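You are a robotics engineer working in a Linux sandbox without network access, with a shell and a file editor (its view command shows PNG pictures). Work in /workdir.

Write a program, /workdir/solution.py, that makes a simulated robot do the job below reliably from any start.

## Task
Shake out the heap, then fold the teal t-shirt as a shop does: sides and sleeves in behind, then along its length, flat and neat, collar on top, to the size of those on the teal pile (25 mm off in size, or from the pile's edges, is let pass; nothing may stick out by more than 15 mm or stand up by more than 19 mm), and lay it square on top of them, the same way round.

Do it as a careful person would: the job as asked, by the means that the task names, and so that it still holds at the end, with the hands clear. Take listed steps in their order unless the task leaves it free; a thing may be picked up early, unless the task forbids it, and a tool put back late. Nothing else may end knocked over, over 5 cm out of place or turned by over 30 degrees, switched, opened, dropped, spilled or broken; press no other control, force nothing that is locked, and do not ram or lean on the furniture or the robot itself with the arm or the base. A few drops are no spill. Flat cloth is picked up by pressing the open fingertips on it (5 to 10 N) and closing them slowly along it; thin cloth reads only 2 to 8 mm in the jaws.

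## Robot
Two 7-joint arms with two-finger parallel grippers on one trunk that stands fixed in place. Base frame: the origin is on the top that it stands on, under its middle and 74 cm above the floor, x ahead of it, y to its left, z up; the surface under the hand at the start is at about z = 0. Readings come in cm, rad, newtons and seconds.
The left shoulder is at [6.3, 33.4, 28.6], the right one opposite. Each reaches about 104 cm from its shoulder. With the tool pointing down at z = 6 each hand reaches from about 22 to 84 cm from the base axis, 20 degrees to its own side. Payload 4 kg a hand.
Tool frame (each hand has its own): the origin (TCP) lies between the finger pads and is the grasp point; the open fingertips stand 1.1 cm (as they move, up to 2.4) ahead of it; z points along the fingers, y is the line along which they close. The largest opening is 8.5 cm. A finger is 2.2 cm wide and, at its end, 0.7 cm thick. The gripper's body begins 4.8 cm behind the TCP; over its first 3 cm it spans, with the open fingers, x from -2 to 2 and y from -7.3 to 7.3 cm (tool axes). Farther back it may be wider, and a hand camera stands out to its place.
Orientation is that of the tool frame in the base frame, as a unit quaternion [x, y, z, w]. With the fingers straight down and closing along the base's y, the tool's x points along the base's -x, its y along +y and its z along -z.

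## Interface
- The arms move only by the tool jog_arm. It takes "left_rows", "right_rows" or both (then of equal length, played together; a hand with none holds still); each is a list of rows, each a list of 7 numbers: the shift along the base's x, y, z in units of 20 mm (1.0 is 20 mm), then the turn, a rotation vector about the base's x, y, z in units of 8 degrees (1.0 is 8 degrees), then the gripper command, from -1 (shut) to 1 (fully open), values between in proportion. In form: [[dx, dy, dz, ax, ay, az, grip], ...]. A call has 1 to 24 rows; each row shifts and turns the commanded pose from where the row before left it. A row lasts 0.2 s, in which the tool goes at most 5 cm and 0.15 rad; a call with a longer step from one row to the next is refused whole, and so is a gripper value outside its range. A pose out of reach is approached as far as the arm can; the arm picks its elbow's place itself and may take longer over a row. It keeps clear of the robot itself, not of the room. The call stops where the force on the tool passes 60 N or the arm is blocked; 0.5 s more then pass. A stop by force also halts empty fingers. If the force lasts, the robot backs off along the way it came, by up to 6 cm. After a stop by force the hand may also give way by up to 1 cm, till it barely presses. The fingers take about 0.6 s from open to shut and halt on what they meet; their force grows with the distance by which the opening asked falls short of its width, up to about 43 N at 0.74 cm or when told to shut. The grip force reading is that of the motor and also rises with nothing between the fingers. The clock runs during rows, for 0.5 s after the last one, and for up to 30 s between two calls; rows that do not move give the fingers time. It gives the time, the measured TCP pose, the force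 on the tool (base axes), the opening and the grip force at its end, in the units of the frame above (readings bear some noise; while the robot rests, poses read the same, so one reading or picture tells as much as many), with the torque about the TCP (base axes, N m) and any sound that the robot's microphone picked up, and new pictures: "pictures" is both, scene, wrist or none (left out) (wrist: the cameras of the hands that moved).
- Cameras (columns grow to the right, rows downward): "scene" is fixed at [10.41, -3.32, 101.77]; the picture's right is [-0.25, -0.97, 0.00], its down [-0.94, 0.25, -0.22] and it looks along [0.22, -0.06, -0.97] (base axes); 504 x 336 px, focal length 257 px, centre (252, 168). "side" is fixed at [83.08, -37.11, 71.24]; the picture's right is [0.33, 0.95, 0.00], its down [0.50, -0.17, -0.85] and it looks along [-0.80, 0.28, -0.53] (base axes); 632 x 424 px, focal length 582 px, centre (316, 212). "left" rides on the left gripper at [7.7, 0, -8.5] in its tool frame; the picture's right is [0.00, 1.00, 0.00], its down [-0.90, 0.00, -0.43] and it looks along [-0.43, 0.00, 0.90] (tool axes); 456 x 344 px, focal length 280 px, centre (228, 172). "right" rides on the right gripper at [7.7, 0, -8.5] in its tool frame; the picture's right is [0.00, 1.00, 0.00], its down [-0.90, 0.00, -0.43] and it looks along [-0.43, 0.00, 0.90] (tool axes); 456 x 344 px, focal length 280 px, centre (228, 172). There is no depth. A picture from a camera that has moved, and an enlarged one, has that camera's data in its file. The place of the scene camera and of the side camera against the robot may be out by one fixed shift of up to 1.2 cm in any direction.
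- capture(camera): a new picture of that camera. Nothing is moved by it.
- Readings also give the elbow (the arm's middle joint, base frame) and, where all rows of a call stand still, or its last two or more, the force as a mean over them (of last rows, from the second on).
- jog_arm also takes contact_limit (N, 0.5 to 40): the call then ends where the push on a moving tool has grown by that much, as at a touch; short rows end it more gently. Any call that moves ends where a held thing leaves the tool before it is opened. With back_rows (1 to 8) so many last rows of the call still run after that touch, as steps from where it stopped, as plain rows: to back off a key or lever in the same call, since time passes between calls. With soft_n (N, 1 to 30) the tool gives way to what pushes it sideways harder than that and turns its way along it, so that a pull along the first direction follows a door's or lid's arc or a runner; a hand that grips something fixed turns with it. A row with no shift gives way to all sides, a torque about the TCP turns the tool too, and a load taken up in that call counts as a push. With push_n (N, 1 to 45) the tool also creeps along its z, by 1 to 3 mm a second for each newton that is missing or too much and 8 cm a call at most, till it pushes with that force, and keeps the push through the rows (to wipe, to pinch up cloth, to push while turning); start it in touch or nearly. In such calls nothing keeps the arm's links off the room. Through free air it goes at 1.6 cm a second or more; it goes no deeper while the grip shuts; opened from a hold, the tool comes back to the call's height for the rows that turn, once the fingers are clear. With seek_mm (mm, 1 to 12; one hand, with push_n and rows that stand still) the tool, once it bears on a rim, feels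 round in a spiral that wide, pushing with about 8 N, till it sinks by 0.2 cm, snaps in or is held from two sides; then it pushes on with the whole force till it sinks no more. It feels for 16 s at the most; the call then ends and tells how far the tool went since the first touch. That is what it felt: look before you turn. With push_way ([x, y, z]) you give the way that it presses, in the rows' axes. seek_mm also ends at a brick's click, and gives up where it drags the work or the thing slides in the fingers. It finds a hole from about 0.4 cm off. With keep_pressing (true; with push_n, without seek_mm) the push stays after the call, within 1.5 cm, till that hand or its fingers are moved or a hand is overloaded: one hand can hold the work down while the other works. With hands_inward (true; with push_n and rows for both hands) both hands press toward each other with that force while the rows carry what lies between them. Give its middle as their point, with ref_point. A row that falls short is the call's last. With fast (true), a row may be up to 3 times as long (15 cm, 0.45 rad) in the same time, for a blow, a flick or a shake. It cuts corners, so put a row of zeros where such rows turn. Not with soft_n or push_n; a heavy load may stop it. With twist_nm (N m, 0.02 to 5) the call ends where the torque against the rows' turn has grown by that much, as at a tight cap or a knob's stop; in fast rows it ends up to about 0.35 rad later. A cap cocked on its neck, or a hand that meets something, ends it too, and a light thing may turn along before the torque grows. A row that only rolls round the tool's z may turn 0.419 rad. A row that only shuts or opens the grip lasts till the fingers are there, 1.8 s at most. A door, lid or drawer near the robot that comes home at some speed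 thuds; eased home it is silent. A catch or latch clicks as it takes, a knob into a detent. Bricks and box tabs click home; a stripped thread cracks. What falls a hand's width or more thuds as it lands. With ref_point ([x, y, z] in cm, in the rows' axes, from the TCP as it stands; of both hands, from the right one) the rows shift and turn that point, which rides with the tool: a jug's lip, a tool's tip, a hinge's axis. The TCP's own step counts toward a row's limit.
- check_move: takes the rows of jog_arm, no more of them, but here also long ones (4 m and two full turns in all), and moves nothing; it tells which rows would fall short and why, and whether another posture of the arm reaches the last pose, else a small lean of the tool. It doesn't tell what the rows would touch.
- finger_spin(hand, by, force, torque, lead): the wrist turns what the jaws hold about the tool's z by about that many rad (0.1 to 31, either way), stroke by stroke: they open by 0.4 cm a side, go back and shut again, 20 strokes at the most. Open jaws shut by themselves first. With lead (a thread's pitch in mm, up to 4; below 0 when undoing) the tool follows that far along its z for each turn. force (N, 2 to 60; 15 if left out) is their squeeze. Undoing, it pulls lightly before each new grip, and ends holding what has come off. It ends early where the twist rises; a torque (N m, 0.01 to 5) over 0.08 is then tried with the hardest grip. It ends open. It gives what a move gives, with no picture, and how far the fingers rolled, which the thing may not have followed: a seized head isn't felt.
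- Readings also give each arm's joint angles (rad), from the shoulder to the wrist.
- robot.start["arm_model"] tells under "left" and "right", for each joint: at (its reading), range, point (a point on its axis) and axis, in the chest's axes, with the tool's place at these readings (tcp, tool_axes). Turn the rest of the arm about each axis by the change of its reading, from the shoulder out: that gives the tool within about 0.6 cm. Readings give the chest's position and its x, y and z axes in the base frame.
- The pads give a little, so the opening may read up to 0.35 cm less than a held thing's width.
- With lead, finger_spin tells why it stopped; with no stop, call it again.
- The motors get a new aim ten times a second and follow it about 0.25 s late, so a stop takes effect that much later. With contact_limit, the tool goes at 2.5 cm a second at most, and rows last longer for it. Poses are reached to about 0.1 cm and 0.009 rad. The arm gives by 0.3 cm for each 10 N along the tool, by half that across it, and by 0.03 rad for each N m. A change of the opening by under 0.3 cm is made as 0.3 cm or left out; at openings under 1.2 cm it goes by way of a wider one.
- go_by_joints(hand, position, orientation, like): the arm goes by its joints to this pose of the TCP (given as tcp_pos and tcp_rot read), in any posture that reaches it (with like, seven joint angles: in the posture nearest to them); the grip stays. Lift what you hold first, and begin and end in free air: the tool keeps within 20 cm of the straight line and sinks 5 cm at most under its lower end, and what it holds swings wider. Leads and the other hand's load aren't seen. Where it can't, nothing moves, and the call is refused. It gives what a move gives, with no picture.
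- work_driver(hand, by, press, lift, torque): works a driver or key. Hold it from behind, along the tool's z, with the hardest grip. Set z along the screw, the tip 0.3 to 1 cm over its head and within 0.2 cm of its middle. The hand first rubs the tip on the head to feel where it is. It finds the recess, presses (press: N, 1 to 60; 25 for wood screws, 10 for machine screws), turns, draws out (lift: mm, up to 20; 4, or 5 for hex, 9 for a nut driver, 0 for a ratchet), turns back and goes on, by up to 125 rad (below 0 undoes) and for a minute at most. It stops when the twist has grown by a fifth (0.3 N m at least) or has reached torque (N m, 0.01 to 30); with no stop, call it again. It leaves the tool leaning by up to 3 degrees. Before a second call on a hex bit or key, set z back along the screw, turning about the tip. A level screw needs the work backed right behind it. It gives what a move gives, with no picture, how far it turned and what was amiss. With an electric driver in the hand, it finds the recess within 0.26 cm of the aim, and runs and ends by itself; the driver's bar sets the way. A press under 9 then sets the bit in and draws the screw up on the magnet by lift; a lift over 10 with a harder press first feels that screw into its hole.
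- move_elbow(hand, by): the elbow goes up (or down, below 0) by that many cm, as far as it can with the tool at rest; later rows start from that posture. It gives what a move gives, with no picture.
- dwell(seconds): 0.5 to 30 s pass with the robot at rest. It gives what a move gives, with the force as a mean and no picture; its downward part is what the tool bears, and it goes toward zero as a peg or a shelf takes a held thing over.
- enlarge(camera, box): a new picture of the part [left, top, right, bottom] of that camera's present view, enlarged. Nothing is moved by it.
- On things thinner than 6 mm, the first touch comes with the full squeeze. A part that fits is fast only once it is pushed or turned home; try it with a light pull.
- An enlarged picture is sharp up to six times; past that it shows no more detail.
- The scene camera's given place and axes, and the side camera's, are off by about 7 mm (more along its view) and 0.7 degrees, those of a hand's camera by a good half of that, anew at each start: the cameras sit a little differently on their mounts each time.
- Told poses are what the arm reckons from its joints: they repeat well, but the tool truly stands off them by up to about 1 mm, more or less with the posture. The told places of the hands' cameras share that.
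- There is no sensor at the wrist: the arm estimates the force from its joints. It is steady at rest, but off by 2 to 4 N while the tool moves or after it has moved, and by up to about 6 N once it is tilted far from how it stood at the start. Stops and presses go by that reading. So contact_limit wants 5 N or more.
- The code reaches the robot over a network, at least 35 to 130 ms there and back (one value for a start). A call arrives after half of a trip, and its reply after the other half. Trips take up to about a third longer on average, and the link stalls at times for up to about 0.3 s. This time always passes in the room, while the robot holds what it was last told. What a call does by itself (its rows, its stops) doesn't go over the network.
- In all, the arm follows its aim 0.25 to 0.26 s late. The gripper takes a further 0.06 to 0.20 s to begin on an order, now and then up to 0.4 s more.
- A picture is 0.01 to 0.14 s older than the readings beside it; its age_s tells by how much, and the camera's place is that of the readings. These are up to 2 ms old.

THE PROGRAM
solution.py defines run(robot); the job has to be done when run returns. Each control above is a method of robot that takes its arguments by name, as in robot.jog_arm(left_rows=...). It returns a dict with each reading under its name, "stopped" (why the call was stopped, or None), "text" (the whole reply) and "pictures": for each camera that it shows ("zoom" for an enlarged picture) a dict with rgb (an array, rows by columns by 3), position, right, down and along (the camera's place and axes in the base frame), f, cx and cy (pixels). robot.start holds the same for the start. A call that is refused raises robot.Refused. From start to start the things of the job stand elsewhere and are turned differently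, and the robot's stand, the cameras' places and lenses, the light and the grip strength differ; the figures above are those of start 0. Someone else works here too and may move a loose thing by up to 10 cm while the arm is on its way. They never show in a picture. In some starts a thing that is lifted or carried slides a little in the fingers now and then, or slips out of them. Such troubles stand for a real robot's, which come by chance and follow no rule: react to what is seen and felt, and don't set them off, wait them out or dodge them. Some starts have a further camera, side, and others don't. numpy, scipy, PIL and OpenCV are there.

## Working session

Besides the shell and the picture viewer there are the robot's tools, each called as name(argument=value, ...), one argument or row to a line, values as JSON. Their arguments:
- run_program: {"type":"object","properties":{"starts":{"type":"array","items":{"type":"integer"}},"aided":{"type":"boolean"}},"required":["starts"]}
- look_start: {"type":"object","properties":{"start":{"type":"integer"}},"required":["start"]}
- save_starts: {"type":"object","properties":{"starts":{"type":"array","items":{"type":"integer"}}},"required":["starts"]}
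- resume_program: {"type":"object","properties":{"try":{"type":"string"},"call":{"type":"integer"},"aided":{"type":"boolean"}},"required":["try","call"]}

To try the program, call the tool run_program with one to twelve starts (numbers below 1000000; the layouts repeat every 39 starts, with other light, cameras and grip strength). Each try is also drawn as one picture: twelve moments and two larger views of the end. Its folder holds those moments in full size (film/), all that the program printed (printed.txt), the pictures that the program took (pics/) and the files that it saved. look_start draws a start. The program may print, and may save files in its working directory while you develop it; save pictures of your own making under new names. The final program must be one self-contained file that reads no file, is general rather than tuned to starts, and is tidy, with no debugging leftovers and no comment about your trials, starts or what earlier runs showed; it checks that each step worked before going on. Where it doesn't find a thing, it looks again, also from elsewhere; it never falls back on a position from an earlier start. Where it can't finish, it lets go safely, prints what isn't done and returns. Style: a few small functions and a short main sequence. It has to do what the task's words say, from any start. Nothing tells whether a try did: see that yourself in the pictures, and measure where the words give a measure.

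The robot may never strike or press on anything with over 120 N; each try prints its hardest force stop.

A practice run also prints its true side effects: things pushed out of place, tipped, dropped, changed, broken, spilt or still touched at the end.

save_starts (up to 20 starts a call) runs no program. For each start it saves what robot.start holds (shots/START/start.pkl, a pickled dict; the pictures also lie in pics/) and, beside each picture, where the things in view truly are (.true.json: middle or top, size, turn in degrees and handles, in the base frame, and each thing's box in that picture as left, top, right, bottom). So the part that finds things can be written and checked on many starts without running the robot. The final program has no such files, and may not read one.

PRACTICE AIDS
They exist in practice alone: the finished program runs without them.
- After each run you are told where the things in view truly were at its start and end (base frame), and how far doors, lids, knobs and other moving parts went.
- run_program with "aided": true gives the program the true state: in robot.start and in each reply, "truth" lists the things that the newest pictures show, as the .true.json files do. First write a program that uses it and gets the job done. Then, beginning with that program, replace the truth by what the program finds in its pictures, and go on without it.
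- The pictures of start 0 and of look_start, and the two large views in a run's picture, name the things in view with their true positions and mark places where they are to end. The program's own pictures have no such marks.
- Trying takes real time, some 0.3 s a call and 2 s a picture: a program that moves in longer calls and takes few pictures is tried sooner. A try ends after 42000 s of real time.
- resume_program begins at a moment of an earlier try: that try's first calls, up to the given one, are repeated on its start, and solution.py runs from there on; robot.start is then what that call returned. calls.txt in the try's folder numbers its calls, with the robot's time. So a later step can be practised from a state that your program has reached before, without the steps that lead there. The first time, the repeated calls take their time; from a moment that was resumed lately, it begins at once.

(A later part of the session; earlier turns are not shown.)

```bash
cd /workdir; cat src/core.py; cat src/arms.py
```

```text
"""Shake out a heaped t-shirt, fold it like those on the pile and lay it on top of them.

Lengths are in cm and headings in degrees from the base's x. Places on the shirt are (u, v): u runs
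from the collar's points to the hem and v from the middle to the side.
"""
from contextlib import suppress
from itertools import product
from types import SimpleNamespace

import cv2
import numpy as np
from scipy import ndimage, optimize
from scipy.spatial import distance
from scipy.spatial.transform import Rotation

HANDS = ("left", "right")
SIDE = {"left": 1, "right": -1}
UP, STILL = np.array([0.0, 0.0, 1.0]), np.zeros(3)
PITCH, ROLL = (1, 0, 0), (0, 1, 0)
ROUNDS = 3  # how often the job is begun at the most
EMPTY = 0.1  # jaws that read less hold nothing
CELL, CORNER = 0.3, np.array([0.0, -90.0])  # the grid of a plan

LENGTH, HALF_HEM = 67.5, 22.7
COLLAR = [(2.0, -9.7), (0.0, -7.7), (1.7, -4.5), (2.2, 0.0), (1.7, 4.5), (0.0, 7.7), (2.0, 9.7)]
SLEEVE = [(28.2, -25.5), (29.8, -29.6), (18.5, -35.2), (16.5, -34.8), (6.8, -20.8), (4.5, -15.5)]


class Trouble(Exception):
    """A step did not work."""


def require(ok, trouble):
    if not ok:
        raise Trouble(trouble)


# ---------------------------------------------------------------- geometry

def unit(v):
    return np.asarray(v, float) / (np.linalg.norm(v) + 1e-12)


def way(heading):
    return np.array([np.cos(np.radians(heading)), np.sin(np.radians(heading)), 0.0])


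def bearing(v):
    return np.degrees(np.arctan2(v[1], v[0]))


def at_height(p, z=0.0):
    return np.array([p[0], p[1], z], float)


def tool(fingers, camera):
    """Tool orientation from the way the fingers point and the side that the camera is on."""
    z = unit(fingers)
    y = unit(np.cross(z, camera))
    return Rotation.from_matrix(np.column_stack([np.cross(y, z), y, z]))


def posture(hand, p, rot):
    """Joint angles that reach a pose with the elbow on top."""
    side, axes, upper, fore = SIDE[hand], rot.as_matrix(), 42.08, 31.44
    wrist = np.asarray(p, float) - 30.95 * axes[:, 2] - [6.0, 33.0 * side, 28.57]
    d, swing = np.linalg.norm(wrist), np.arctan2(wrist[1], wrist[0])
    q4 = np.arccos(np.clip((d * d - upper ** 2 - fore ** 2) / (2 * upper * fore), -1, 1))
    q2 = np.arccos(wrist[2] / d) - np.arctan2(fore * np.sin(q4), upper + fore * np.cos(q4))
    m = Rotation.from_euler("ZY", [swing, q2 + q4]).as_matrix().T @ axes * [-1, -1, 1]
    q5, q6, q7 = np.arctan2(m[1, 2], m[0, 2]), np.arccos(np.clip(m[2, 2], -1, 1)), np.arctan2(m[2, 1], -m[2, 0])
    if abs(q5) > 2.2:
        q5, q6, q7 = q5 - np.pi * np.sign(q5), -q6, q7 - np.pi * np.sign(q7)
    return np.array([-side * swing, q2, 0.0, q4, side * q5, q6, side * q7])


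def aim(hand, p, rot, about=None):
    """The orientation nearest to rot that the arm can hold at p, tilted about the given tool axis if that will do.

    rot may be the camera's heading, for fingers that point down.
    """
    rot = rot if isinstance(rot, Rotation) else tool(-UP, way(rot))
    outward = np.cross(unit([p[0] - 6.0, p[1] - 33.0 * SIDE[hand], 0.0]), UP)
    tilts = [(rot.apply(about), t) for t in sorted(range(-84, 85, 3), key=abs) if about]
    tilts += [(outward, t) for t in sorted(range(-60, 125, 3), key=abs)]
    best = (-np.inf, None)
    for axis, tilt in tilts:
        tilted = Rotation.from_rotvec(axis * np.radians(tilt)) * rot
        q = posture(hand, p, tilted)
        room = min(2.44 - q[3], q[3] - 0.52, 1.92 - abs(q[5]), q[1] + 0.8)
        if room >= 0:
            return tilted
        best = max(best, (room, tilted), key=lambda b: b[0])
    return best[1]


def pitched(heading, camera, pitch):
    """Fingers down and then turned toward heading by pitch."""
    return Rotation.from_rotvec(-np.radians(pitch) * way(heading + 90)) * tool(-UP, way(camera))


def links(hand, p, rot):
    """Points along the middle of the arm, from its shoulder to its gripper and toward its camera."""
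    shoulder, (swing, lean) = np.array([6.0, 33.0 * SIDE[hand], 28.57]), posture(hand, p, rot)[:2]
    elbow = shoulder + 42.08 * (np.sin(lean) * way(-SIDE[hand] * np.degrees(swing)) + np.cos(lean) * UP)
    joints = [shoulder, elbow, p - rot.apply([0, 0, 30.95]), p - rot.apply([0, 0, 8]), p + rot.apply([4, 0, -9])]
    return np.concatenate([np.linspace(a, b, 10) for a, b in zip(joints, joints[1:])])


def by_tips(targets, about=PITCH, apart=14.5):
    """Poses that put each hand's shut fingertips at its (place, orientation), leaning sideways if that keeps the arms apart."""
    def pose(hand, roll):
        p, rot = targets[hand]
        rot = rot if isinstance(rot, Rotation) else tool(-UP, way(rot))
        rot = aim(hand, p + 2.4 * UP, rot * Rotation.from_euler("y", roll, degrees=True), about)
        return p - rot.apply([0, 0, 2.4]), rot

    poses = {hand: pose(hand, 0) for hand in targets}
    if len(poses) < 2 or distance.cdist(*[links(hand, *poses[hand]) for hand in HANDS]).min() > apart:
        return poses
    choices = [[(roll, pose(hand, roll)) for roll in range(-24, 25, 6)] for hand in HANDS]
    choices = [[(roll, pose, links(hand, *pose)) for roll, pose in c] for hand, c in zip(HANDS, choices)]
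    best = max(product(*choices), key=lambda c: min(apart, distance.cdist(c[0][2], c[1][2]).min()) - (c[0][0] ** 2 + c[1][0] ** 2) / 400)
    return {hand: c[1] for hand, c in zip(HANDS, best)}


def view_pose(eye, target, top=(1.0, 0.0, 0.0)):
    """Tool pose that puts a hand camera at eye, looking at target."""
    along = unit(np.subtract(target, eye))
    rot = tool(along, top) * Rotation.from_euler("y", 25.5, degrees=True)
    return np.asarray(eye, float) - rot.apply([7.7, 0.0, -8.5]), rot


def meeting_point(lines):
    """The point nearest to lines given as (point, direction)."""
    across = [np.eye(3) - np.outer(unit(d), unit(d)) for _, d in lines]
    return np.linalg.solve(sum(across), sum(a @ p for a, (p, _) in zip(across, lines)))


# ---------------------------------------------------------------- seeing

def colours(pic):
    """Masks of the cloth, print included, and of the print's yellow, and the brightness."""
    r, g, b = cv2.split(cv2.GaussianBlur(np.asarray(pic["rgb"], np.float32), (0, 0), 0.9) + 1.5)
    teal = ndimage.binary_opening((r < 0.70 * g) & (b > 0.72 * g) & (b < 1.5 * g))
    yellow = (r > 1.4 * b) & (g > 1.3 * b) & (r > g[teal].sum() / max(teal.sum(), 1))
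    within = ndimage.binary_closing(teal, iterations=16)
    cloth = ndimage.binary_fill_holes(teal | within & ndimage.binary_dilation(yellow & within, iterations=4))
    return cloth, cloth & yellow, g


def cloth_in_fingers(pic):
    """Whether a hand's picture shows cloth behind its fingertips."""
    top, left, right = np.int32([pic["cy"] + 0.3 * pic["f"], pic["cx"] - 0.35 * pic["f"], pic["cx"] + 0.35 * pic["f"]])
    return colours(pic)[0][top:, left:right].mean() > 0.08


def rays(pic, cols, rows):
    a, b = (np.asarray(cols) + 0.5 - pic["cx"]) / pic["f"], (np.asarray(rows) + 0.5 - pic["cy"]) / pic["f"]
    return np.multiply.outer(a, pic["right"]) + np.multiply.outer(b, pic["down"]) + pic["along"]


def lookup(pic, image, xyz):
    """What an image that is laid over the picture shows at these points."""
    d = xyz - pic["position"]
    depth = np.maximum(d @ pic["along"], 1e-3)
    cols, rows = (np.float32(pic[c] - 0.5 + pic["f"] * (d @ pic[axis]) / depth) for c, axis in (("cx", "right"), ("cy", "down")))
    return cv2.remap(np.float32(image), cols, rows, cv2.INTER_LINEAR)


def area(mask):
    return mask.sum() * CELL ** 2


def largest(mask):
    labels, count = ndimage.label(mask)
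    return labels == 1 + np.argmax(np.bincount(labels.ravel())[1:]) if count else mask


class Plan:
    """A picture redrawn as seen from straight above, true for what lies at height z."""

    def __init__(self, pic, z=0.5):
        self.eye = np.asarray(pic["position"], float)
        x, y = np.meshgrid(CORNER[0] + CELL * np.arange(310), CORNER[1] + CELL * np.arange(560), indexing="ij")
        self.xyz = np.stack([x, y, np.full_like(x, z)], -1)
        cloth, yellow, light = (lookup(pic, image, self.xyz) for image in colours(pic))
        self.cloth, self.yellow, self.light = cloth > 0.5, yellow > 0.5, light
        self.seen = light > 0

    def keep(self, mask):
        """Take only the largest piece of cloth within mask for the shirt."""
        self.seen &= mask | ~self.cloth
        self.cloth = largest(self.cloth & mask)
        self.yellow &= self.cloth
        require(area(self.cloth) > 150, "the shirt is not in sight")
        return self

    def keep_pile(self):
        """Take only the piece of cloth that is most like a rectangle with the print on it."""
        labels, _ = ndimage.label(self.cloth)
        printed = np.nonzero(np.bincount(labels[self.yellow], minlength=1) * CELL ** 2 > 25)[0]
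        fill = {k: (labels == k).sum() / np.prod(cv2.minAreaRect(np.argwhere(labels == k))[1]) for k in printed}
        require(max(fill.values(), default=0) > 0.88, "the pile is not in sight")
        return self.keep(labels == max(fill, key=fill.get))

    def inside(self, box, margin):
        d = self.xyz - box.middle
        return ((abs(d @ way(box.heading)) < box.length / 2 + margin)
                & (abs(d @ way(box.heading + 90)) < box.width / 2 + margin))

    def sample(self, image, points):
        cells = (np.asarray(points)[..., :2] - CORNER) / CELL
        return ndimage.map_coordinates(image, np.moveaxis(cells, -1, 0), order=1, output=float)

    def rim(self):
        return self.xyz[self.cloth & ~ndimage.binary_erosion(self.cloth)]

    def edge(self, start, direction):
        """Where the cloth ends on the way from a point on it."""
        line = start + np.outer(np.arange(0, 90, 0.1), direction)
        return line[np.argmax(self.sample(np.float32(self.cloth), line) < 0.5)]

    def fit(self, outline, headings, near=None):
        """Where a part of the shirt's outline lies best, near a place if one is given: origin, heading of u and how well, up to 1."""
        outline = np.asarray(outline, float)
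        run = np.r_[0, np.cumsum(np.linalg.norm(np.diff(outline, axis=0), axis=1))]
        points = np.column_stack([np.interp(np.linspace(0, run[-1], int(run[-1] / 0.7)), run, c) for c in outline.T])
        inward = np.gradient(points, axis=0) @ [[0, -1], [1, 0]] / 0.7
        depth = CELL * (ndimage.distance_transform_edt(self.cloth) - ndimage.distance_transform_edt(~self.cloth))
        depth = ndimage.gaussian_filter(depth, 1)

        def score(origins, heading):
            axes = np.array([way(heading), way(heading + 90)])[:, :2]
            on, within = (self.sample(depth, origins[..., None, :2] + (points + s * inward) @ axes) for s in (0, 1))
            return (np.clip(2 * (within - on), 0, 1) / (1 + (on / 0.7) ** 2)).mean(-1)

        rim, found = self.rim(), []
        for heading in headings:
            origins = np.concatenate([rim - p @ [way(heading), way(heading + 90)] for p in points[7::16]])
            scores = score(origins, heading) * (near is None or np.linalg.norm(origins - near, axis=1) < 9)
            found.append((scores.max(), np.r_[origins[scores.argmax(), :2], heading]))
        first = max(found, key=lambda f: f[0])[1]
        best = optimize.minimize(lambda p: -score(p[:2], p[2]), first, method="Nelder-Mead",
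                                 options={"initial_simplex": first + np.vstack([np.zeros(3), np.diag([0.5, 0.5, 2])]), "xatol": 0.05, "fatol": 1e-3})
        return at_height(best.x), best.x[2], -best.fun


class Relief:
    """Heights round the pile on a grid of its own axes, found by matching the cloth's grain in two pictures."""

    def __init__(self, pics, pile):
        self.u, self.v = np.meshgrid(np.arange(-24, 24, CELL), np.arange(-20, 20, CELL), indexing="ij")
        self.xyz = pile.middle + self.u[..., None] * way(pile.heading) + self.v[..., None] * way(pile.heading + 90)
        grains, levels = [self.grain(pic) for pic in pics], np.arange(0, 12, 0.1)
        match = [np.prod([lookup(pic, grain, self.xyz + z * UP) for pic, grain in zip(pics, grains)], 0) for z in levels]
        match = ndimage.gaussian_filter(np.array(match), (2, 3, 3))
        rough = ndimage.median_filter(levels[match.argmax(0)], 15)
        self.z = ndimage.median_filter(levels[np.argmax(match - 0.03 * (levels[:, None, None] - rough) ** 2, 0)], 5)
        seen = [[lookup(pic, mask, self.xyz + self.z[..., None] * UP) > 0.5 for mask in colours(pic)[:2]] for pic in pics]
        self.cloth, self.yellow = np.all(seen, 0)

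    @staticmethod
    def grain(pic):
        g = np.log(np.asarray(pic["rgb"], np.float32).sum(2) + 10)
        g = cv2.GaussianBlur(g, (0, 0), 0.7) - cv2.GaussianBlur(g, (0, 0), 2.5)
        return g / (np.sqrt(cv2.GaussianBlur(g * g, (0, 0), 3)) + 1e-4)

    def print_pose(self):
        """The middle (u, v) of the print's stripes and their turn."""
        require(area(self.yellow) > 20, "the shirt's front is not on top")
        places = np.array([self.u[self.yellow], self.v[self.yellow]])
        spread = np.cov(places)
        return np.r_[places.mean(1), bearing([spread[1, 1] - spread[0, 0], -2 * spread[0, 1]]) / 2]

    def shirt_on(self, pile):
        """Mask of what lies on the pile or reaches out over its edges."""
        beyond = (abs(self.u) > pile.length / 2 + 0.8) | (abs(self.v) > pile.width / 2 + 0.8)
        raised = self.cloth & (self.z - pile.top > np.where(beyond, -2.0, 0.35))
        return largest(ndimage.binary_opening(ndimage.binary_fill_holes(raised), iterations=3))

    def excess(self, pile):
        """How far each cell of the laid shirt stands above its usual level."""
        inner = ndimage.binary_erosion(self.shirt_on(pile), iterations=2)
        require(area(inner) > 300, "the shirt does not lie on the pile")
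        return np.where(inner, self.z - min(np.median(self.z[inner]), pile.top + 2.2), 0)

    def lumps(self, pile, least):
        """The cells where the shirt stands up by more than least, a finger's reach apart."""
        z, cells = self.excess(pile), []
        while z.max() > least and len(cells) < 14:
            cells.append(np.unravel_index(z.argmax(), z.shape))
            z[np.linalg.norm(self.xyz - self.xyz[cells[-1]], axis=-1) < 3.5] = 0
        return cells


def lowest_ray(pic, holder):
    """The line of sight to the lowest tip of the cloth that hangs from holder."""
    cloth = colours(pic)[0]
    rows, cols = np.nonzero(cloth)
    d, to_holder = rays(pic, cols, rows), at_height(holder - pic["position"])
    points = d * (to_holder @ to_holder / np.maximum(d @ to_holder, 1e-6))[:, None]
    cloth[rows, cols] = (np.linalg.norm(points[:, :2] - to_holder[:2], axis=1) < 24) & (points[:, 2] + pic["position"][2] > 15)
    hanging = largest(cloth)[rows, cols]
    require(hanging.sum() > 300, "no cloth hangs from the hand")
    points = points[hanging]
    return np.asarray(pic["position"], float), points[points[:, 2] < points[:, 2].min() + 0.7].mean(0) - 0.4 * UP


def box_round(plan):
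    """The smallest rectangle round the cloth; its heading points from the collar past the print."""
    middle, size, turn = cv2.minAreaRect(np.float32(plan.xyz[plan.cloth][:, :2]))
    middle, heading = at_height(middle), turn + (90 if size[1] > size[0] else 0)
    if plan.yellow.any() and (plan.xyz[plan.yellow].mean(0) - middle) @ way(heading) < 0:
        heading += 180
    return SimpleNamespace(middle=middle, heading=bearing(way(heading)), length=max(size), width=min(size))


def table_end(plan, y):
    """The x at which the bright table top gives way to the floor, round the line at y."""
    light = np.where(plan.seen & ~plan.cloth & (abs(plan.xyz[..., 1] - y) < 12.5), plan.light, np.nan)
    known = np.isfinite(light).sum(1) > 20
    x, drop = plan.xyz[known, 0, 0], -np.gradient(ndimage.gaussian_filter1d(np.nanmedian(light[known], 1), 2))
    return x[np.argmax(np.where(x > 45, drop, 0))]


# ---------------------------------------------------------------- moving

def grip_for(opening):
    return opening / 4.25 - 1


def tip_ahead(opening):
    """How far the fingertips stand ahead of the TCP."""
    return 1.1 + 1.3 * np.sqrt(1 - (opening / 8.5) ** 2)


def change(start, end):
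    """The shift and the turn from one (place, orientation) to another, in the units of a row."""
    return np.r_[(end[0] - start[0]) / 2, (end[1] * start[1].inv()).as_rotvec(degrees=True) / 8]


def part_way(start, end, share):
    turn = Rotation.from_rotvec(share * (end[1] * start[1].inv()).as_rotvec())
    return start[0] + share * (end[0] - start[0]), turn * start[1], end[2]


class Arms:
    """The two arms. A leg of a move maps hands to (place, orientation or camera heading, grip); what is left out stays."""

    def __init__(self, robot):
        self.robot, self.state, self.laden = robot, robot.start, set()
        self.grip = {hand: 1.0 for hand in HANDS}
        self.wish = {hand: self.rot(hand) for hand in HANDS}

    def pos(self, hand):
        return np.array(self.state[hand + "_tcp_pos"], float)

    def rot(self, hand):
        return Rotation.from_quat(self.state[hand + "_tcp_rot"])

    def tips(self, hand):
        return self.pos(hand) + self.rot(hand).apply([0, 0, tip_ahead(0)])

    def width(self, hand):
        return self.state[hand + "_width"]

    def go(self, hand, p, rot):
        self.wish[hand], rot = rot, aim(hand, p, rot)
        self.state = self.robot.go_by_joints(hand=hand, position=[float(c) for c in p], orientation=rot.as_quat().tolist(),
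                                             like=posture(hand, p, rot).tolist())

    def park(self, hand):
        self.go(hand, [32, 72 * SIDE[hand], 34], 0)

    def unwind(self, hands):
        """Bring the elbow of a free, raised hand back on top where it has wandered off."""
        for hand in hands:
            p, rot = self.pos(hand), self.rot(hand)
            off = abs(self.state[hand + "_joint angles"] - posture(hand, p, rot))[[0, 2]].max()
            if off > 0.8 and p[2] > 12 and hand not in self.laden:
                note("unwind", hand=hand, off=off)
                self.go(hand, p, rot)

    def jog(self, rows, may_stop=False, **options):
        self.state = self.robot.jog_arm(**{hand + "_rows": np.array(r, float).tolist() for hand, r in rows.items()}, **options)
        self.grip.update({hand: r[-1][6] for hand, r in rows.items()})
        shut = {hand for hand in self.laden if self.grip[hand] == -1}
        self.laden = {hand for hand in shut if self.width(hand) > EMPTY}
        require(self.laden == shut, "the cloth slipped from the fingers")
        require(may_stop or not self.state["stopped"] or "left the tool" in self.state["stopped"] and not self.laden, self.state["stopped"])

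    def path(self, hands, legs, step):
        """The hands' poses and grips from where they are through the legs, a row apart."""
        path = [{hand: (self.pos(hand), self.rot(hand), self.grip[hand]) for hand in hands}]
        for leg in legs:
            start, end = path[-1], {}
            for hand in hands:
                given = leg.get(hand, ())
                p, self.wish[hand], grip = given + (start[hand][0], self.wish[hand], start[hand][2])[len(given):]
                end[hand] = (np.asarray(p, float), aim(hand, p, self.wish[hand]), grip)
            sizes = [np.linalg.norm(change(start[hand], end[hand]).reshape(2, 3), axis=1) * [2 / step, 1] for hand in hands]
            count = max(1, int(np.ceil(np.max(sizes))))
            path += [{hand: part_way(start[hand], end[hand], k / count) for hand in hands} for k in range(1, count + 1)]
        return path

    def move(self, *legs, step=4.5, misses=0):
        """Go through the legs; where a call ends early, go on from there."""
        hands = [hand for hand in HANDS if any(hand in leg for leg in legs)]
        path = self.path(hands, legs, step)
        for first in range(0, len(path) - 1, 24):
            part = path[first:first + 25]
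            self.jog({hand: [[*change(a[hand], b[hand]), b[hand][2]] for a, b in zip(part, part[1:])] for hand in hands})
            off = [max(np.linalg.norm(self.pos(hand) - poses[hand][0]) for hand in hands) for poses in part]
            if off[-1] > 1.2 + misses / 2:
                note("SHORT", off=off[-1], at=np.argmin(off), of=len(part) - 1, text=[l for l in self.state["text"].splitlines() if "reach" in l][:2])
                require(misses < 4, "a hand does not get to its place")
                self.unwind(hands)
                return self.move(*path[first + np.argmin(off[:-1]) + 1:], step=step, misses=misses + 1)

    def set_grip(self, hands, grip):
        self.jog({hand: [[0] * 6 + [grip]] for hand in hands}, may_stop=True)

    def squeeze(self, hands):
        """Shut anew where the fingers have halted on the cloth's bulk."""
        for opening in (0.5, 1.0, 0.5):
            weak = [hand for hand in hands if self.state[hand + "_grasp_force"] < 16]
            if weak:
                self.jog({hand: [[0] * 6 + [grip] for grip in (grip_for(opening), -1)] for hand in weak}, may_stop=True)

    def feel_height(self, hand, p):
        """The height of what lies under p, by touch."""
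        self.move({hand: (at_height(p, 14), 0, -1)})
        self.jog({hand: [[0, 0, -0.25, 0, 0, 0, -1]] * 24}, may_stop=True, contact_limit=6)
        height = self.tips(hand)[2]
        self.move({hand: (at_height(p, 20),)})
        return height

    def picture(self, hand):
        return self.robot.capture(camera=hand)["pictures"][hand]

    def look(self, hand, eye, target, top=(1.0, 0.0, 0.0), grip=1.0):
        self.move({hand: (*view_pose(eye, target, top), grip)})
        return self.picture(hand)

    def search(self, hand, eyes, find):
        """Look down from one place after the other until find sees its thing in the picture."""
        for eye in eyes:
            try:
                return find(self.look(hand, eye, at_height(eye) - [2, 0, 0], grip=-1))
            except Trouble:
                if eye is eyes[-1]:
                    raise

    def pinch(self, targets, opening, level, creep):
        """Press the open fingertips on the cloth at each hand's (place, orientation) and draw them together.

        With a unit vector for creep, the finger on that side stays where it is.
        """
        above, poses = (by_tips({hand: (at_height(p, level + tip_ahead(opening) + z), rot) for hand, (p, rot) in targets.items()}, ROLL)
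                        for z in (4.0, -2.0))
        self.move({hand: (*pose, grip_for(opening)) for hand, pose in above.items()})
        self.move(poses, step=2.5)
        gaps = np.r_[np.linspace(opening, 0.75, 1 + int((opening - 0.75) / 0.8)), 0]
        while len(gaps) > 1:
            rows = [[*creep * (before - gap) / 4, 0, 0, 0, grip_for(gap)] for before, gap in zip(gaps, gaps[1:])]
            self.jog(dict.fromkeys(targets, rows), may_stop=True, push_n=7, push_way=[0, 0, -1])
            gaps = gaps[1:][gaps[1:] < max(map(self.width, targets)) + 0.4] if self.state["stopped"] else []
        self.squeeze(targets)

    def take(self, targets, least=(), inward=STILL, opening=5.0, level=0.3, creep=STILL):
        """Pinch, and again a little farther in where the jaws hold less than least gives for that hand."""
        self.move(by_tips({hand: (at_height(p, level + 12.5), rot) for hand, (p, rot) in targets.items()}, ROLL))
        self.unwind(targets)
        for wanted in (dict(least), dict(least), {}):
            self.pinch(targets, opening, level, creep)
            note("took", widths=[100 * self.width(hand) for hand in HANDS], forces=[self.state[hand + "_grasp_force"] for hand in HANDS])
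            self.laden |= {hand for hand in targets if self.width(hand) > wanted.get(hand, EMPTY)}
            targets = {hand: (p + inward, rot) for hand, (p, rot) in targets.items() if hand not in self.laden}
            if not targets:
                return
            opening = min(opening + 1.0, 8.4)
            self.set_grip(targets, grip_for(opening))
            self.move({hand: (self.pos(hand) + 5 * UP,) for hand in targets})
        raise Trouble("the fingers do not get hold of the cloth")

    def scoop(self, edges, heading, opening, bite, least, level=0.3):
        """Take the cloth's edge at each hand's place and give the places of the fingertips.

        One finger stands on the cloth, bite from the edge toward heading, and the other sweeps the edge up to it.
        """
        into, rot = way(heading), pitched(heading, heading + 90, 8)
        targets = {hand: (p + (bite - opening / 2) * into, rot) for hand, p in edges.items()}
        self.take(targets, dict.fromkeys(edges, least), 0.5 * into, opening, level, into)
        return {hand: at_height(self.tips(hand)) for hand in edges}

    def release(self, hands):
        """Let go and draw back, shaking off a corner that stays caught in the left fingers."""
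        self.set_grip(hands, grip_for(3.5))
        self.move({hand: (self.pos(hand) + 6 * UP,) for hand in hands}, {hand: (self.pos(hand) + [6.4, 0, 16], 0) for hand in hands}, step=2.5)
        for opening in (8.5, 2.0, 8.5):
            if "left" in hands and cloth_in_fingers(self.picture("left")):
                note("SNAG")
                self.set_grip(["left"], grip_for(opening))
                self.shake(["left"])
            else:
                return

    def lay_edge(self, both, place, sweep, opening):
        """Let go of a held edge at place and stroke it out flat along sweep; both gives the leg for a place."""
        self.set_grip(HANDS, grip_for(opening))
        self.move(both(place), both(place + sweep), both(place + sweep + 6 * UP), step=2.5)

    def pat(self, spots, opening):
        """Set the open fingertips down on one spot after the other; a spot maps hands to (place, camera heading)."""
        def leg(spot, rise):
            poses = by_tips({hand: (p + rise * UP, camera) for hand, (p, camera) in spot.items()}, ROLL)
            return {hand: (*pose, grip_for(opening)) for hand, pose in poses.items()}

        self.move(leg(spots[0], 13))
        self.move(*[leg(spot, rise) for spot in spots for rise in (7, 0, 0, 7)], leg(spots[-1], 18), step=3.5)

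    def shake(self, hands):
        self.jog({hand: [[0, 0, dz, 0, 0, 0, self.grip[hand]] for dz in (-3.5, 0, 3.5, 0)] for hand in hands}, fast=True)

    def stretch(self):
        """Draw the right hand away until the cloth between the hands is taut; gives its y with the cloth just slack."""
        self.jog({"right": [[0, -0.5, 0, 0, 0, 0, -1]] * 9}, may_stop=True, contact_limit=5)
        return self.pos("right")[1] + 1.0
```

run_program(
  starts=[195,197,201,202,203,204,208,211,214,217,220,225],
  aided=true,
)

```text
start 195: the program ran to its end; ended at 418 s after 179 calls; force stops 0; side effects: none; picture: runs/023_start195/film.png
truly, at the start (base frame, cm): teal t-shirt middle [18.2, -11.7, 4.4], its own corners (two of the hem, then the upper outer ends) [[27.6, -12.3, 0.4], [16.8, -13.4, 0.2], [28.1, -0.1, 1.2], [24.1, -18.6, 0.1]], the middle of its top edge [7.7, -6.9, 0.4], 12% lying open; folded teal t-shirt middle [36.8, 24.4, 2.9], turned 90.0 degrees; folded teal t-shirt middle [35.1, 25.3, 0.9], turned 87.0 degrees
truly, at the end (base frame, cm): teal t-shirt middle [37.6, 25.2, 5.2], its own corners (two of the hem, then the upper outer ends) [[22.9, 18.5, 4.4], [23.0, 30.9, 4.7], [28.5, 30.3, 4.9], [32.1, 31.6, 5.8]], the middle of its top edge [20.1, 24.0, 4.1], 27% lying open
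The shirt lies folded on the pile.

start 197: the program ran to its end; ended at 571 s after 240 calls; force stops 0; side effects: run shirt is still touched; picture: runs/023_start197/film.png
truly, at the start (base frame, cm): teal t-shirt middle [21.3, 5.7, 4.4], its own corners (two of the hem, then the upper outer ends) [[30.7, 6.4, 0.4], [20.2, 3.8, 0.2], [29.5, 18.5, 1.2], [28.1, -0.4, 0.1]], the middle of its top edge [10.3, 9.1, 0.4], 12% lying open; folded teal t-shirt middle [46.4, 40.0, 2.9], turned 94.0 degrees; folded teal t-shirt middle [44.7, 40.2, 0.9], turned 91.0 degrees
truly, at the end (base frame, cm): teal t-shirt middle [30.8, -18.6, 2.2], its own corners (two of the hem, then the upper outer ends) [[27.8, -57.1, 0.2], [47.8, -28.6, 0.4], [25.5, 15.9, 9.1], [56.1, -27.8, 0.1]], the middle of its top edge [38.6, 5.2, 0.2], 46% lying open; folded teal t-shirt middle [46.4, 40.0, 2.9], turned 94.0 degrees
trouble: a hand does not get to its place 282.8
trouble: no sleeve lies open 419.3
trouble: no sleeve lies open 570.1

start 201: the program ran to its end; ended at 553 s after 231 calls; force stops 0; side effects: run shirt is still touched; picture: runs/023_start201/film.png
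truly, at the start (base frame, cm): teal t-shirt middle [25.0, 5.4, 4.4], its own corners (two of the hem, then the upper outer ends) [[34.4, 5.2, 0.4], [23.7, 3.6, 0.2], [34.3, 17.4, 1.2], [31.2, -1.3, 0.1]], the middle of its top edge [14.3, 9.6, 0.4], 12% lying open; folded teal t-shirt middle [52.2, 39.5, 2.9], turned 91.0 degrees; folded teal t-shirt middle [50.4, 40.1, 0.9], turned 89.0 degrees
truly, at the end (base frame, cm): teal t-shirt middle [34.1, -20.6, 2.1], its own corners (two of the hem, then the upper outer ends) [[46.1, -29.0, 0.2], [18.9, -58.2, 0.1], [52.5, -36.5, 0.1], [25.5, 15.4, 11.8]], the middle of its top edge [49.3, -1.4, 0.4], 48% lying open; folded teal t-shirt middle [52.2, 39.5, 2.9], turned 91.0 degrees
trouble: it found no way there; nothing moved 232.1
trouble: no sleeve lies open 381.6
trouble: no sleeve lies open 552.1

start 202: the program ran to its end; ended at 481 s after 196 calls; force stops 0; side effects: none; picture: runs/023_start202/film.png
truly, at the start (base frame, cm): teal t-shirt middle [21.0, -4.0, 4.4], its own corners (two of the hem, then the upper outer ends) [[30.4, -3.1, 0.4], [19.9, -6.0, 0.2], [28.8, 8.9, 1.2], [27.9, -9.9, 0.1]], the middle of its top edge [9.8, -1.0, 0.4], 12% lying open; folded teal t-shirt middle [44.4, 30.3, 2.9], turned 96.0 degrees; folded teal t-shirt middle [42.8, 30.3, 0.9], turned 93.0 degrees
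truly, at the end (base frame, cm): teal t-shirt middle [46.4, 30.5, 5.0], its own corners (two of the hem, then the upper outer ends) [[34.7, 21.6, 4.3], [34.0, 38.6, 4.3], [39.8, 29.7, 4.5], [35.5, 30.1, 4.0]], the middle of its top edge [26.7, 31.1, 4.1], 31% lying open
Not done: the turn is off by 7.0

start 203: the program ran to its end; ended at 438 s after 185 calls; force stops 0; side effects: none; picture: runs/023_start203/film.png
truly, at the start (base frame, cm): teal t-shirt middle [57.8, -12.2, 4.4], its own corners (two of the hem, then the upper outer ends) [[57.0, -2.8, 0.3], [59.6, -13.2, 0.2], [45.2, -4.1, 1.2], [63.7, -5.3, 0.1]], the middle of its top edge [54.6, -23.1, 0.5], 12% lying open; folded teal t-shirt middle [49.7, 36.6, 2.9], turned 91.0 degrees
truly, at the end (base frame, cm): teal t-shirt middle [51.4, 37.5, 5.1], its own corners (two of the hem, then the upper outer ends) [[39.5, 32.3, 4.1], [39.1, 47.8, 4.4], [41.4, 34.6, 4.8], [40.5, 39.8, 5.0]], the middle of its top edge [33.6, 38.5, 4.1], 29% lying open
The shirt lies folded on the pile.

start 204: the program ran to its end; ended at 485 s after 197 calls; force stops 0; side effects: none; picture: runs/023_start204/film.png
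truly, at the start (base frame, cm): teal t-shirt middle [24.9, -9.6, 4.4], its own corners (two of the hem, then the upper outer ends) [[34.3, -9.9, 0.4], [23.6, -11.4, 0.2], [34.4, 2.2, 1.2], [30.9, -16.4, 0.1]], the middle of its top edge [14.2, -5.2, 0.4], 12% lying open; folded teal t-shirt middle [44.9, 25.1, 2.9], turned 96.0 degrees; folded teal t-shirt middle [43.2, 25.1, 0.9], turned 93.0 degrees
truly, at the end (base frame, cm): teal t-shirt middle [46.6, 25.4, 5.0], its own corners (two of the hem, then the upper outer ends) [[34.3, 15.7, 4.1], [33.5, 33.9, 4.1], [38.2, 24.0, 5.6], [36.1, 27.7, 5.4]], the middle of its top edge [28.6, 21.7, 4.1], 30% lying open
The shirt lies folded on the pile.

start 208: the program ran to its end; ended at 460 s after 193 calls; force stops 0; side effects: none; picture: runs/023_start208/film.png
truly, at the start (base frame, cm): teal t-shirt middle [53.2, -28.9, 4.4], its own corners (two of the hem, then the upper outer ends) [[54.0, -38.2, 0.3], [51.4, -27.8, 0.2], [65.7, -36.9, 1.2], [47.3, -35.7, 0.1]], the middle of its top edge [56.4, -17.9, 0.5], 12% lying open; folded teal t-shirt middle [49.8, 22.3, 2.9], turned 97.0 degrees; folded teal t-shirt middle [48.1, 22.3, 0.9], turned 94.0 degrees
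truly, at the end (base frame, cm): teal t-shirt middle [51.2, 23.1, 5.1], its own corners (two of the hem, then the upper outer ends) [[38.4, 14.4, 4.3], [37.6, 30.1, 4.1], [42.1, 24.7, 4.5], [41.1, 27.7, 5.5]], the middle of its top edge [32.7, 21.2, 4.1], 30% lying open
The shirt lies folded on the pile.

start 211: the program ran to its end; ended at 505 s after 222 calls; force stops 0; side effects: none; picture: runs/023_start211/film.png
truly, at the start (base frame, cm): teal t-shirt middle [31.6, -6.3, 4.4], its own corners (two of the hem, then the upper outer ends) [[41.0, -6.3, 0.3], [30.3, -8.2, 0.2], [40.5, 5.9, 1.2], [37.9, -12.8, 0.1]], the middle of its top edge [20.8, -2.3, 0.4], 12% lying open; folded teal t-shirt middle [52.2, 29.5, 2.9], turned 91.0 degrees; folded teal t-shirt middle [50.4, 30.1, 0.9], turned 89.0 degrees
truly, at the end (base frame, cm): teal t-shirt middle [54.2, 30.1, 4.9], its own corners (two of the hem, then the upper outer ends) [[42.8, 23.5, 4.1], [43.1, 43.8, 4.4], [46.2, 27.8, 4.6], [43.7, 31.1, 4.2]], the middle of its top edge [34.9, 29.1, 4.1], 31% lying open
The shirt lies folded on the pile.

start 214: the program ran to its end; ended at 514 s after 207 calls; force stops 0; side effects: none; picture: runs/023_start214/film.png
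truly, at the start (base frame, cm): teal t-shirt middle [17.0, 4.4, 4.4], its own corners (two of the hem, then the upper outer ends) [[26.3, 2.4, 0.4], [15.5, 2.9, 0.2], [28.5, 14.4, 1.2], [21.8, -3.3, 0.1]], the middle of its top edge [7.4, 10.7, 0.4], 12% lying open; folded teal t-shirt middle [41.4, 40.4, 2.9], turned 93.0 degrees; folded teal t-shirt middle [39.7, 40.7, 0.9], turned 91.0 degrees
truly, at the end (base frame, cm): teal t-shirt middle [42.5, 41.8, 5.0], its own corners (two of the hem, then the upper outer ends) [[30.7, 33.2, 4.1], [29.6, 53.8, 4.4], [32.4, 47.8, 4.0], [33.3, 42.3, 4.7]], the middle of its top edge [24.0, 40.2, 4.1], 31% lying open
The shirt lies folded on the pile.

start 217: the program ran to its end; ended at 500 s after 211 calls; force stops 0; side effects: none; picture: runs/023_start217/film.png
truly, at the start (base frame, cm): teal t-shirt middle [23.0, -16.1, 4.4], its own corners (two of the hem, then the upper outer ends) [[32.0, -13.3, 0.4], [22.4, -18.2, 0.2], [28.0, -1.8, 1.2], [31.0, -20.5, 0.1]], the middle of its top edge [11.5, -15.4, 0.4], 12% lying open; folded teal t-shirt middle [40.2, 19.7, 2.9], turned 90.0 degrees; folded teal t-shirt middle [38.5, 20.5, 0.9], turned 88.0 degrees
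truly, at the end (base frame, cm): teal t-shirt middle [41.5, 19.8, 5.0], its own corners (two of the hem, then the upper outer ends) [[28.5, 12.3, 4.1], [28.9, 28.3, 4.2], [34.3, 16.3, 5.4], [33.8, 26.9, 6.7]], the middle of its top edge [23.2, 19.1, 4.1], 29% lying open
The shirt lies folded on the pile.

start 220: the program ran to its end; ended at 551 s after 234 calls; force stops 0; side effects: run shirt is still touched; picture: runs/023_start220/film.png
truly, at the start (base frame, cm): teal t-shirt middle [48.2, -13.9, 4.4], its own corners (two of the hem, then the upper outer ends) [[49.0, -23.2, 0.3], [46.4, -12.8, 0.2], [60.7, -21.9, 1.2], [42.3, -20.7, 0.1]], the middle of its top edge [51.4, -2.9, 0.5], 12% lying open; folded teal t-shirt middle [43.0, 34.9, 2.9], turned 90.0 degrees; folded teal t-shirt middle [41.3, 35.8, 0.9], turned 87.0 degrees
truly, at the end (base frame, cm): teal t-shirt middle [26.6, -18.4, 2.8], its own corners (two of the hem, then the upper outer ends) [[20.4, -60.3, -2.6], [45.2, -33.4, 0.2], [26.2, 12.5, 11.0], [48.0, -18.6, 0.5]], the middle of its top edge [22.7, 3.2, 8.0], 40% lying open; folded teal t-shirt middle [43.0, 34.9, 2.9], turned 90.0 degrees; folded teal t-shirt middle [41.3, 35.8, 0.9], turned 87.0 degrees
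trouble: it found no way there; nothing moved 248.9
trouble: no sleeve lies open 401.2
trouble: no sleeve lies open 550.4

start 225: the program ran to its end; ended at 486 s after 201 calls; force stops 0; side effects: none; picture: runs/023_start225/film.png
truly, at the start (base frame, cm): teal t-shirt middle [28.5, -6.2, 4.4], its own corners (two of the hem, then the upper outer ends) [[37.6, -3.8, 0.4], [27.7, -8.3, 0.2], [34.3, 7.8, 1.2], [36.2, -11.0, 0.1]], the middle of its top edge [17.1, -4.9, 0.4], 12% lying open; folded teal t-shirt middle [48.3, 29.9, 2.9], turned 81.0 degrees; folded teal t-shirt middle [46.9, 31.1, 0.9], turned 79.0 degrees
truly, at the end (base frame, cm): teal t-shirt middle [49.3, 30.3, 4.9], its own corners (two of the hem, then the upper outer ends) [[34.8, 21.6, 4.1], [38.5, 43.7, 4.4], [39.2, 32.8, 4.1], [40.5, 35.2, 5.6]], the middle of its top edge [30.7, 33.7, 4.1], 31% lying open
The shirt lies folded on the pile.
```

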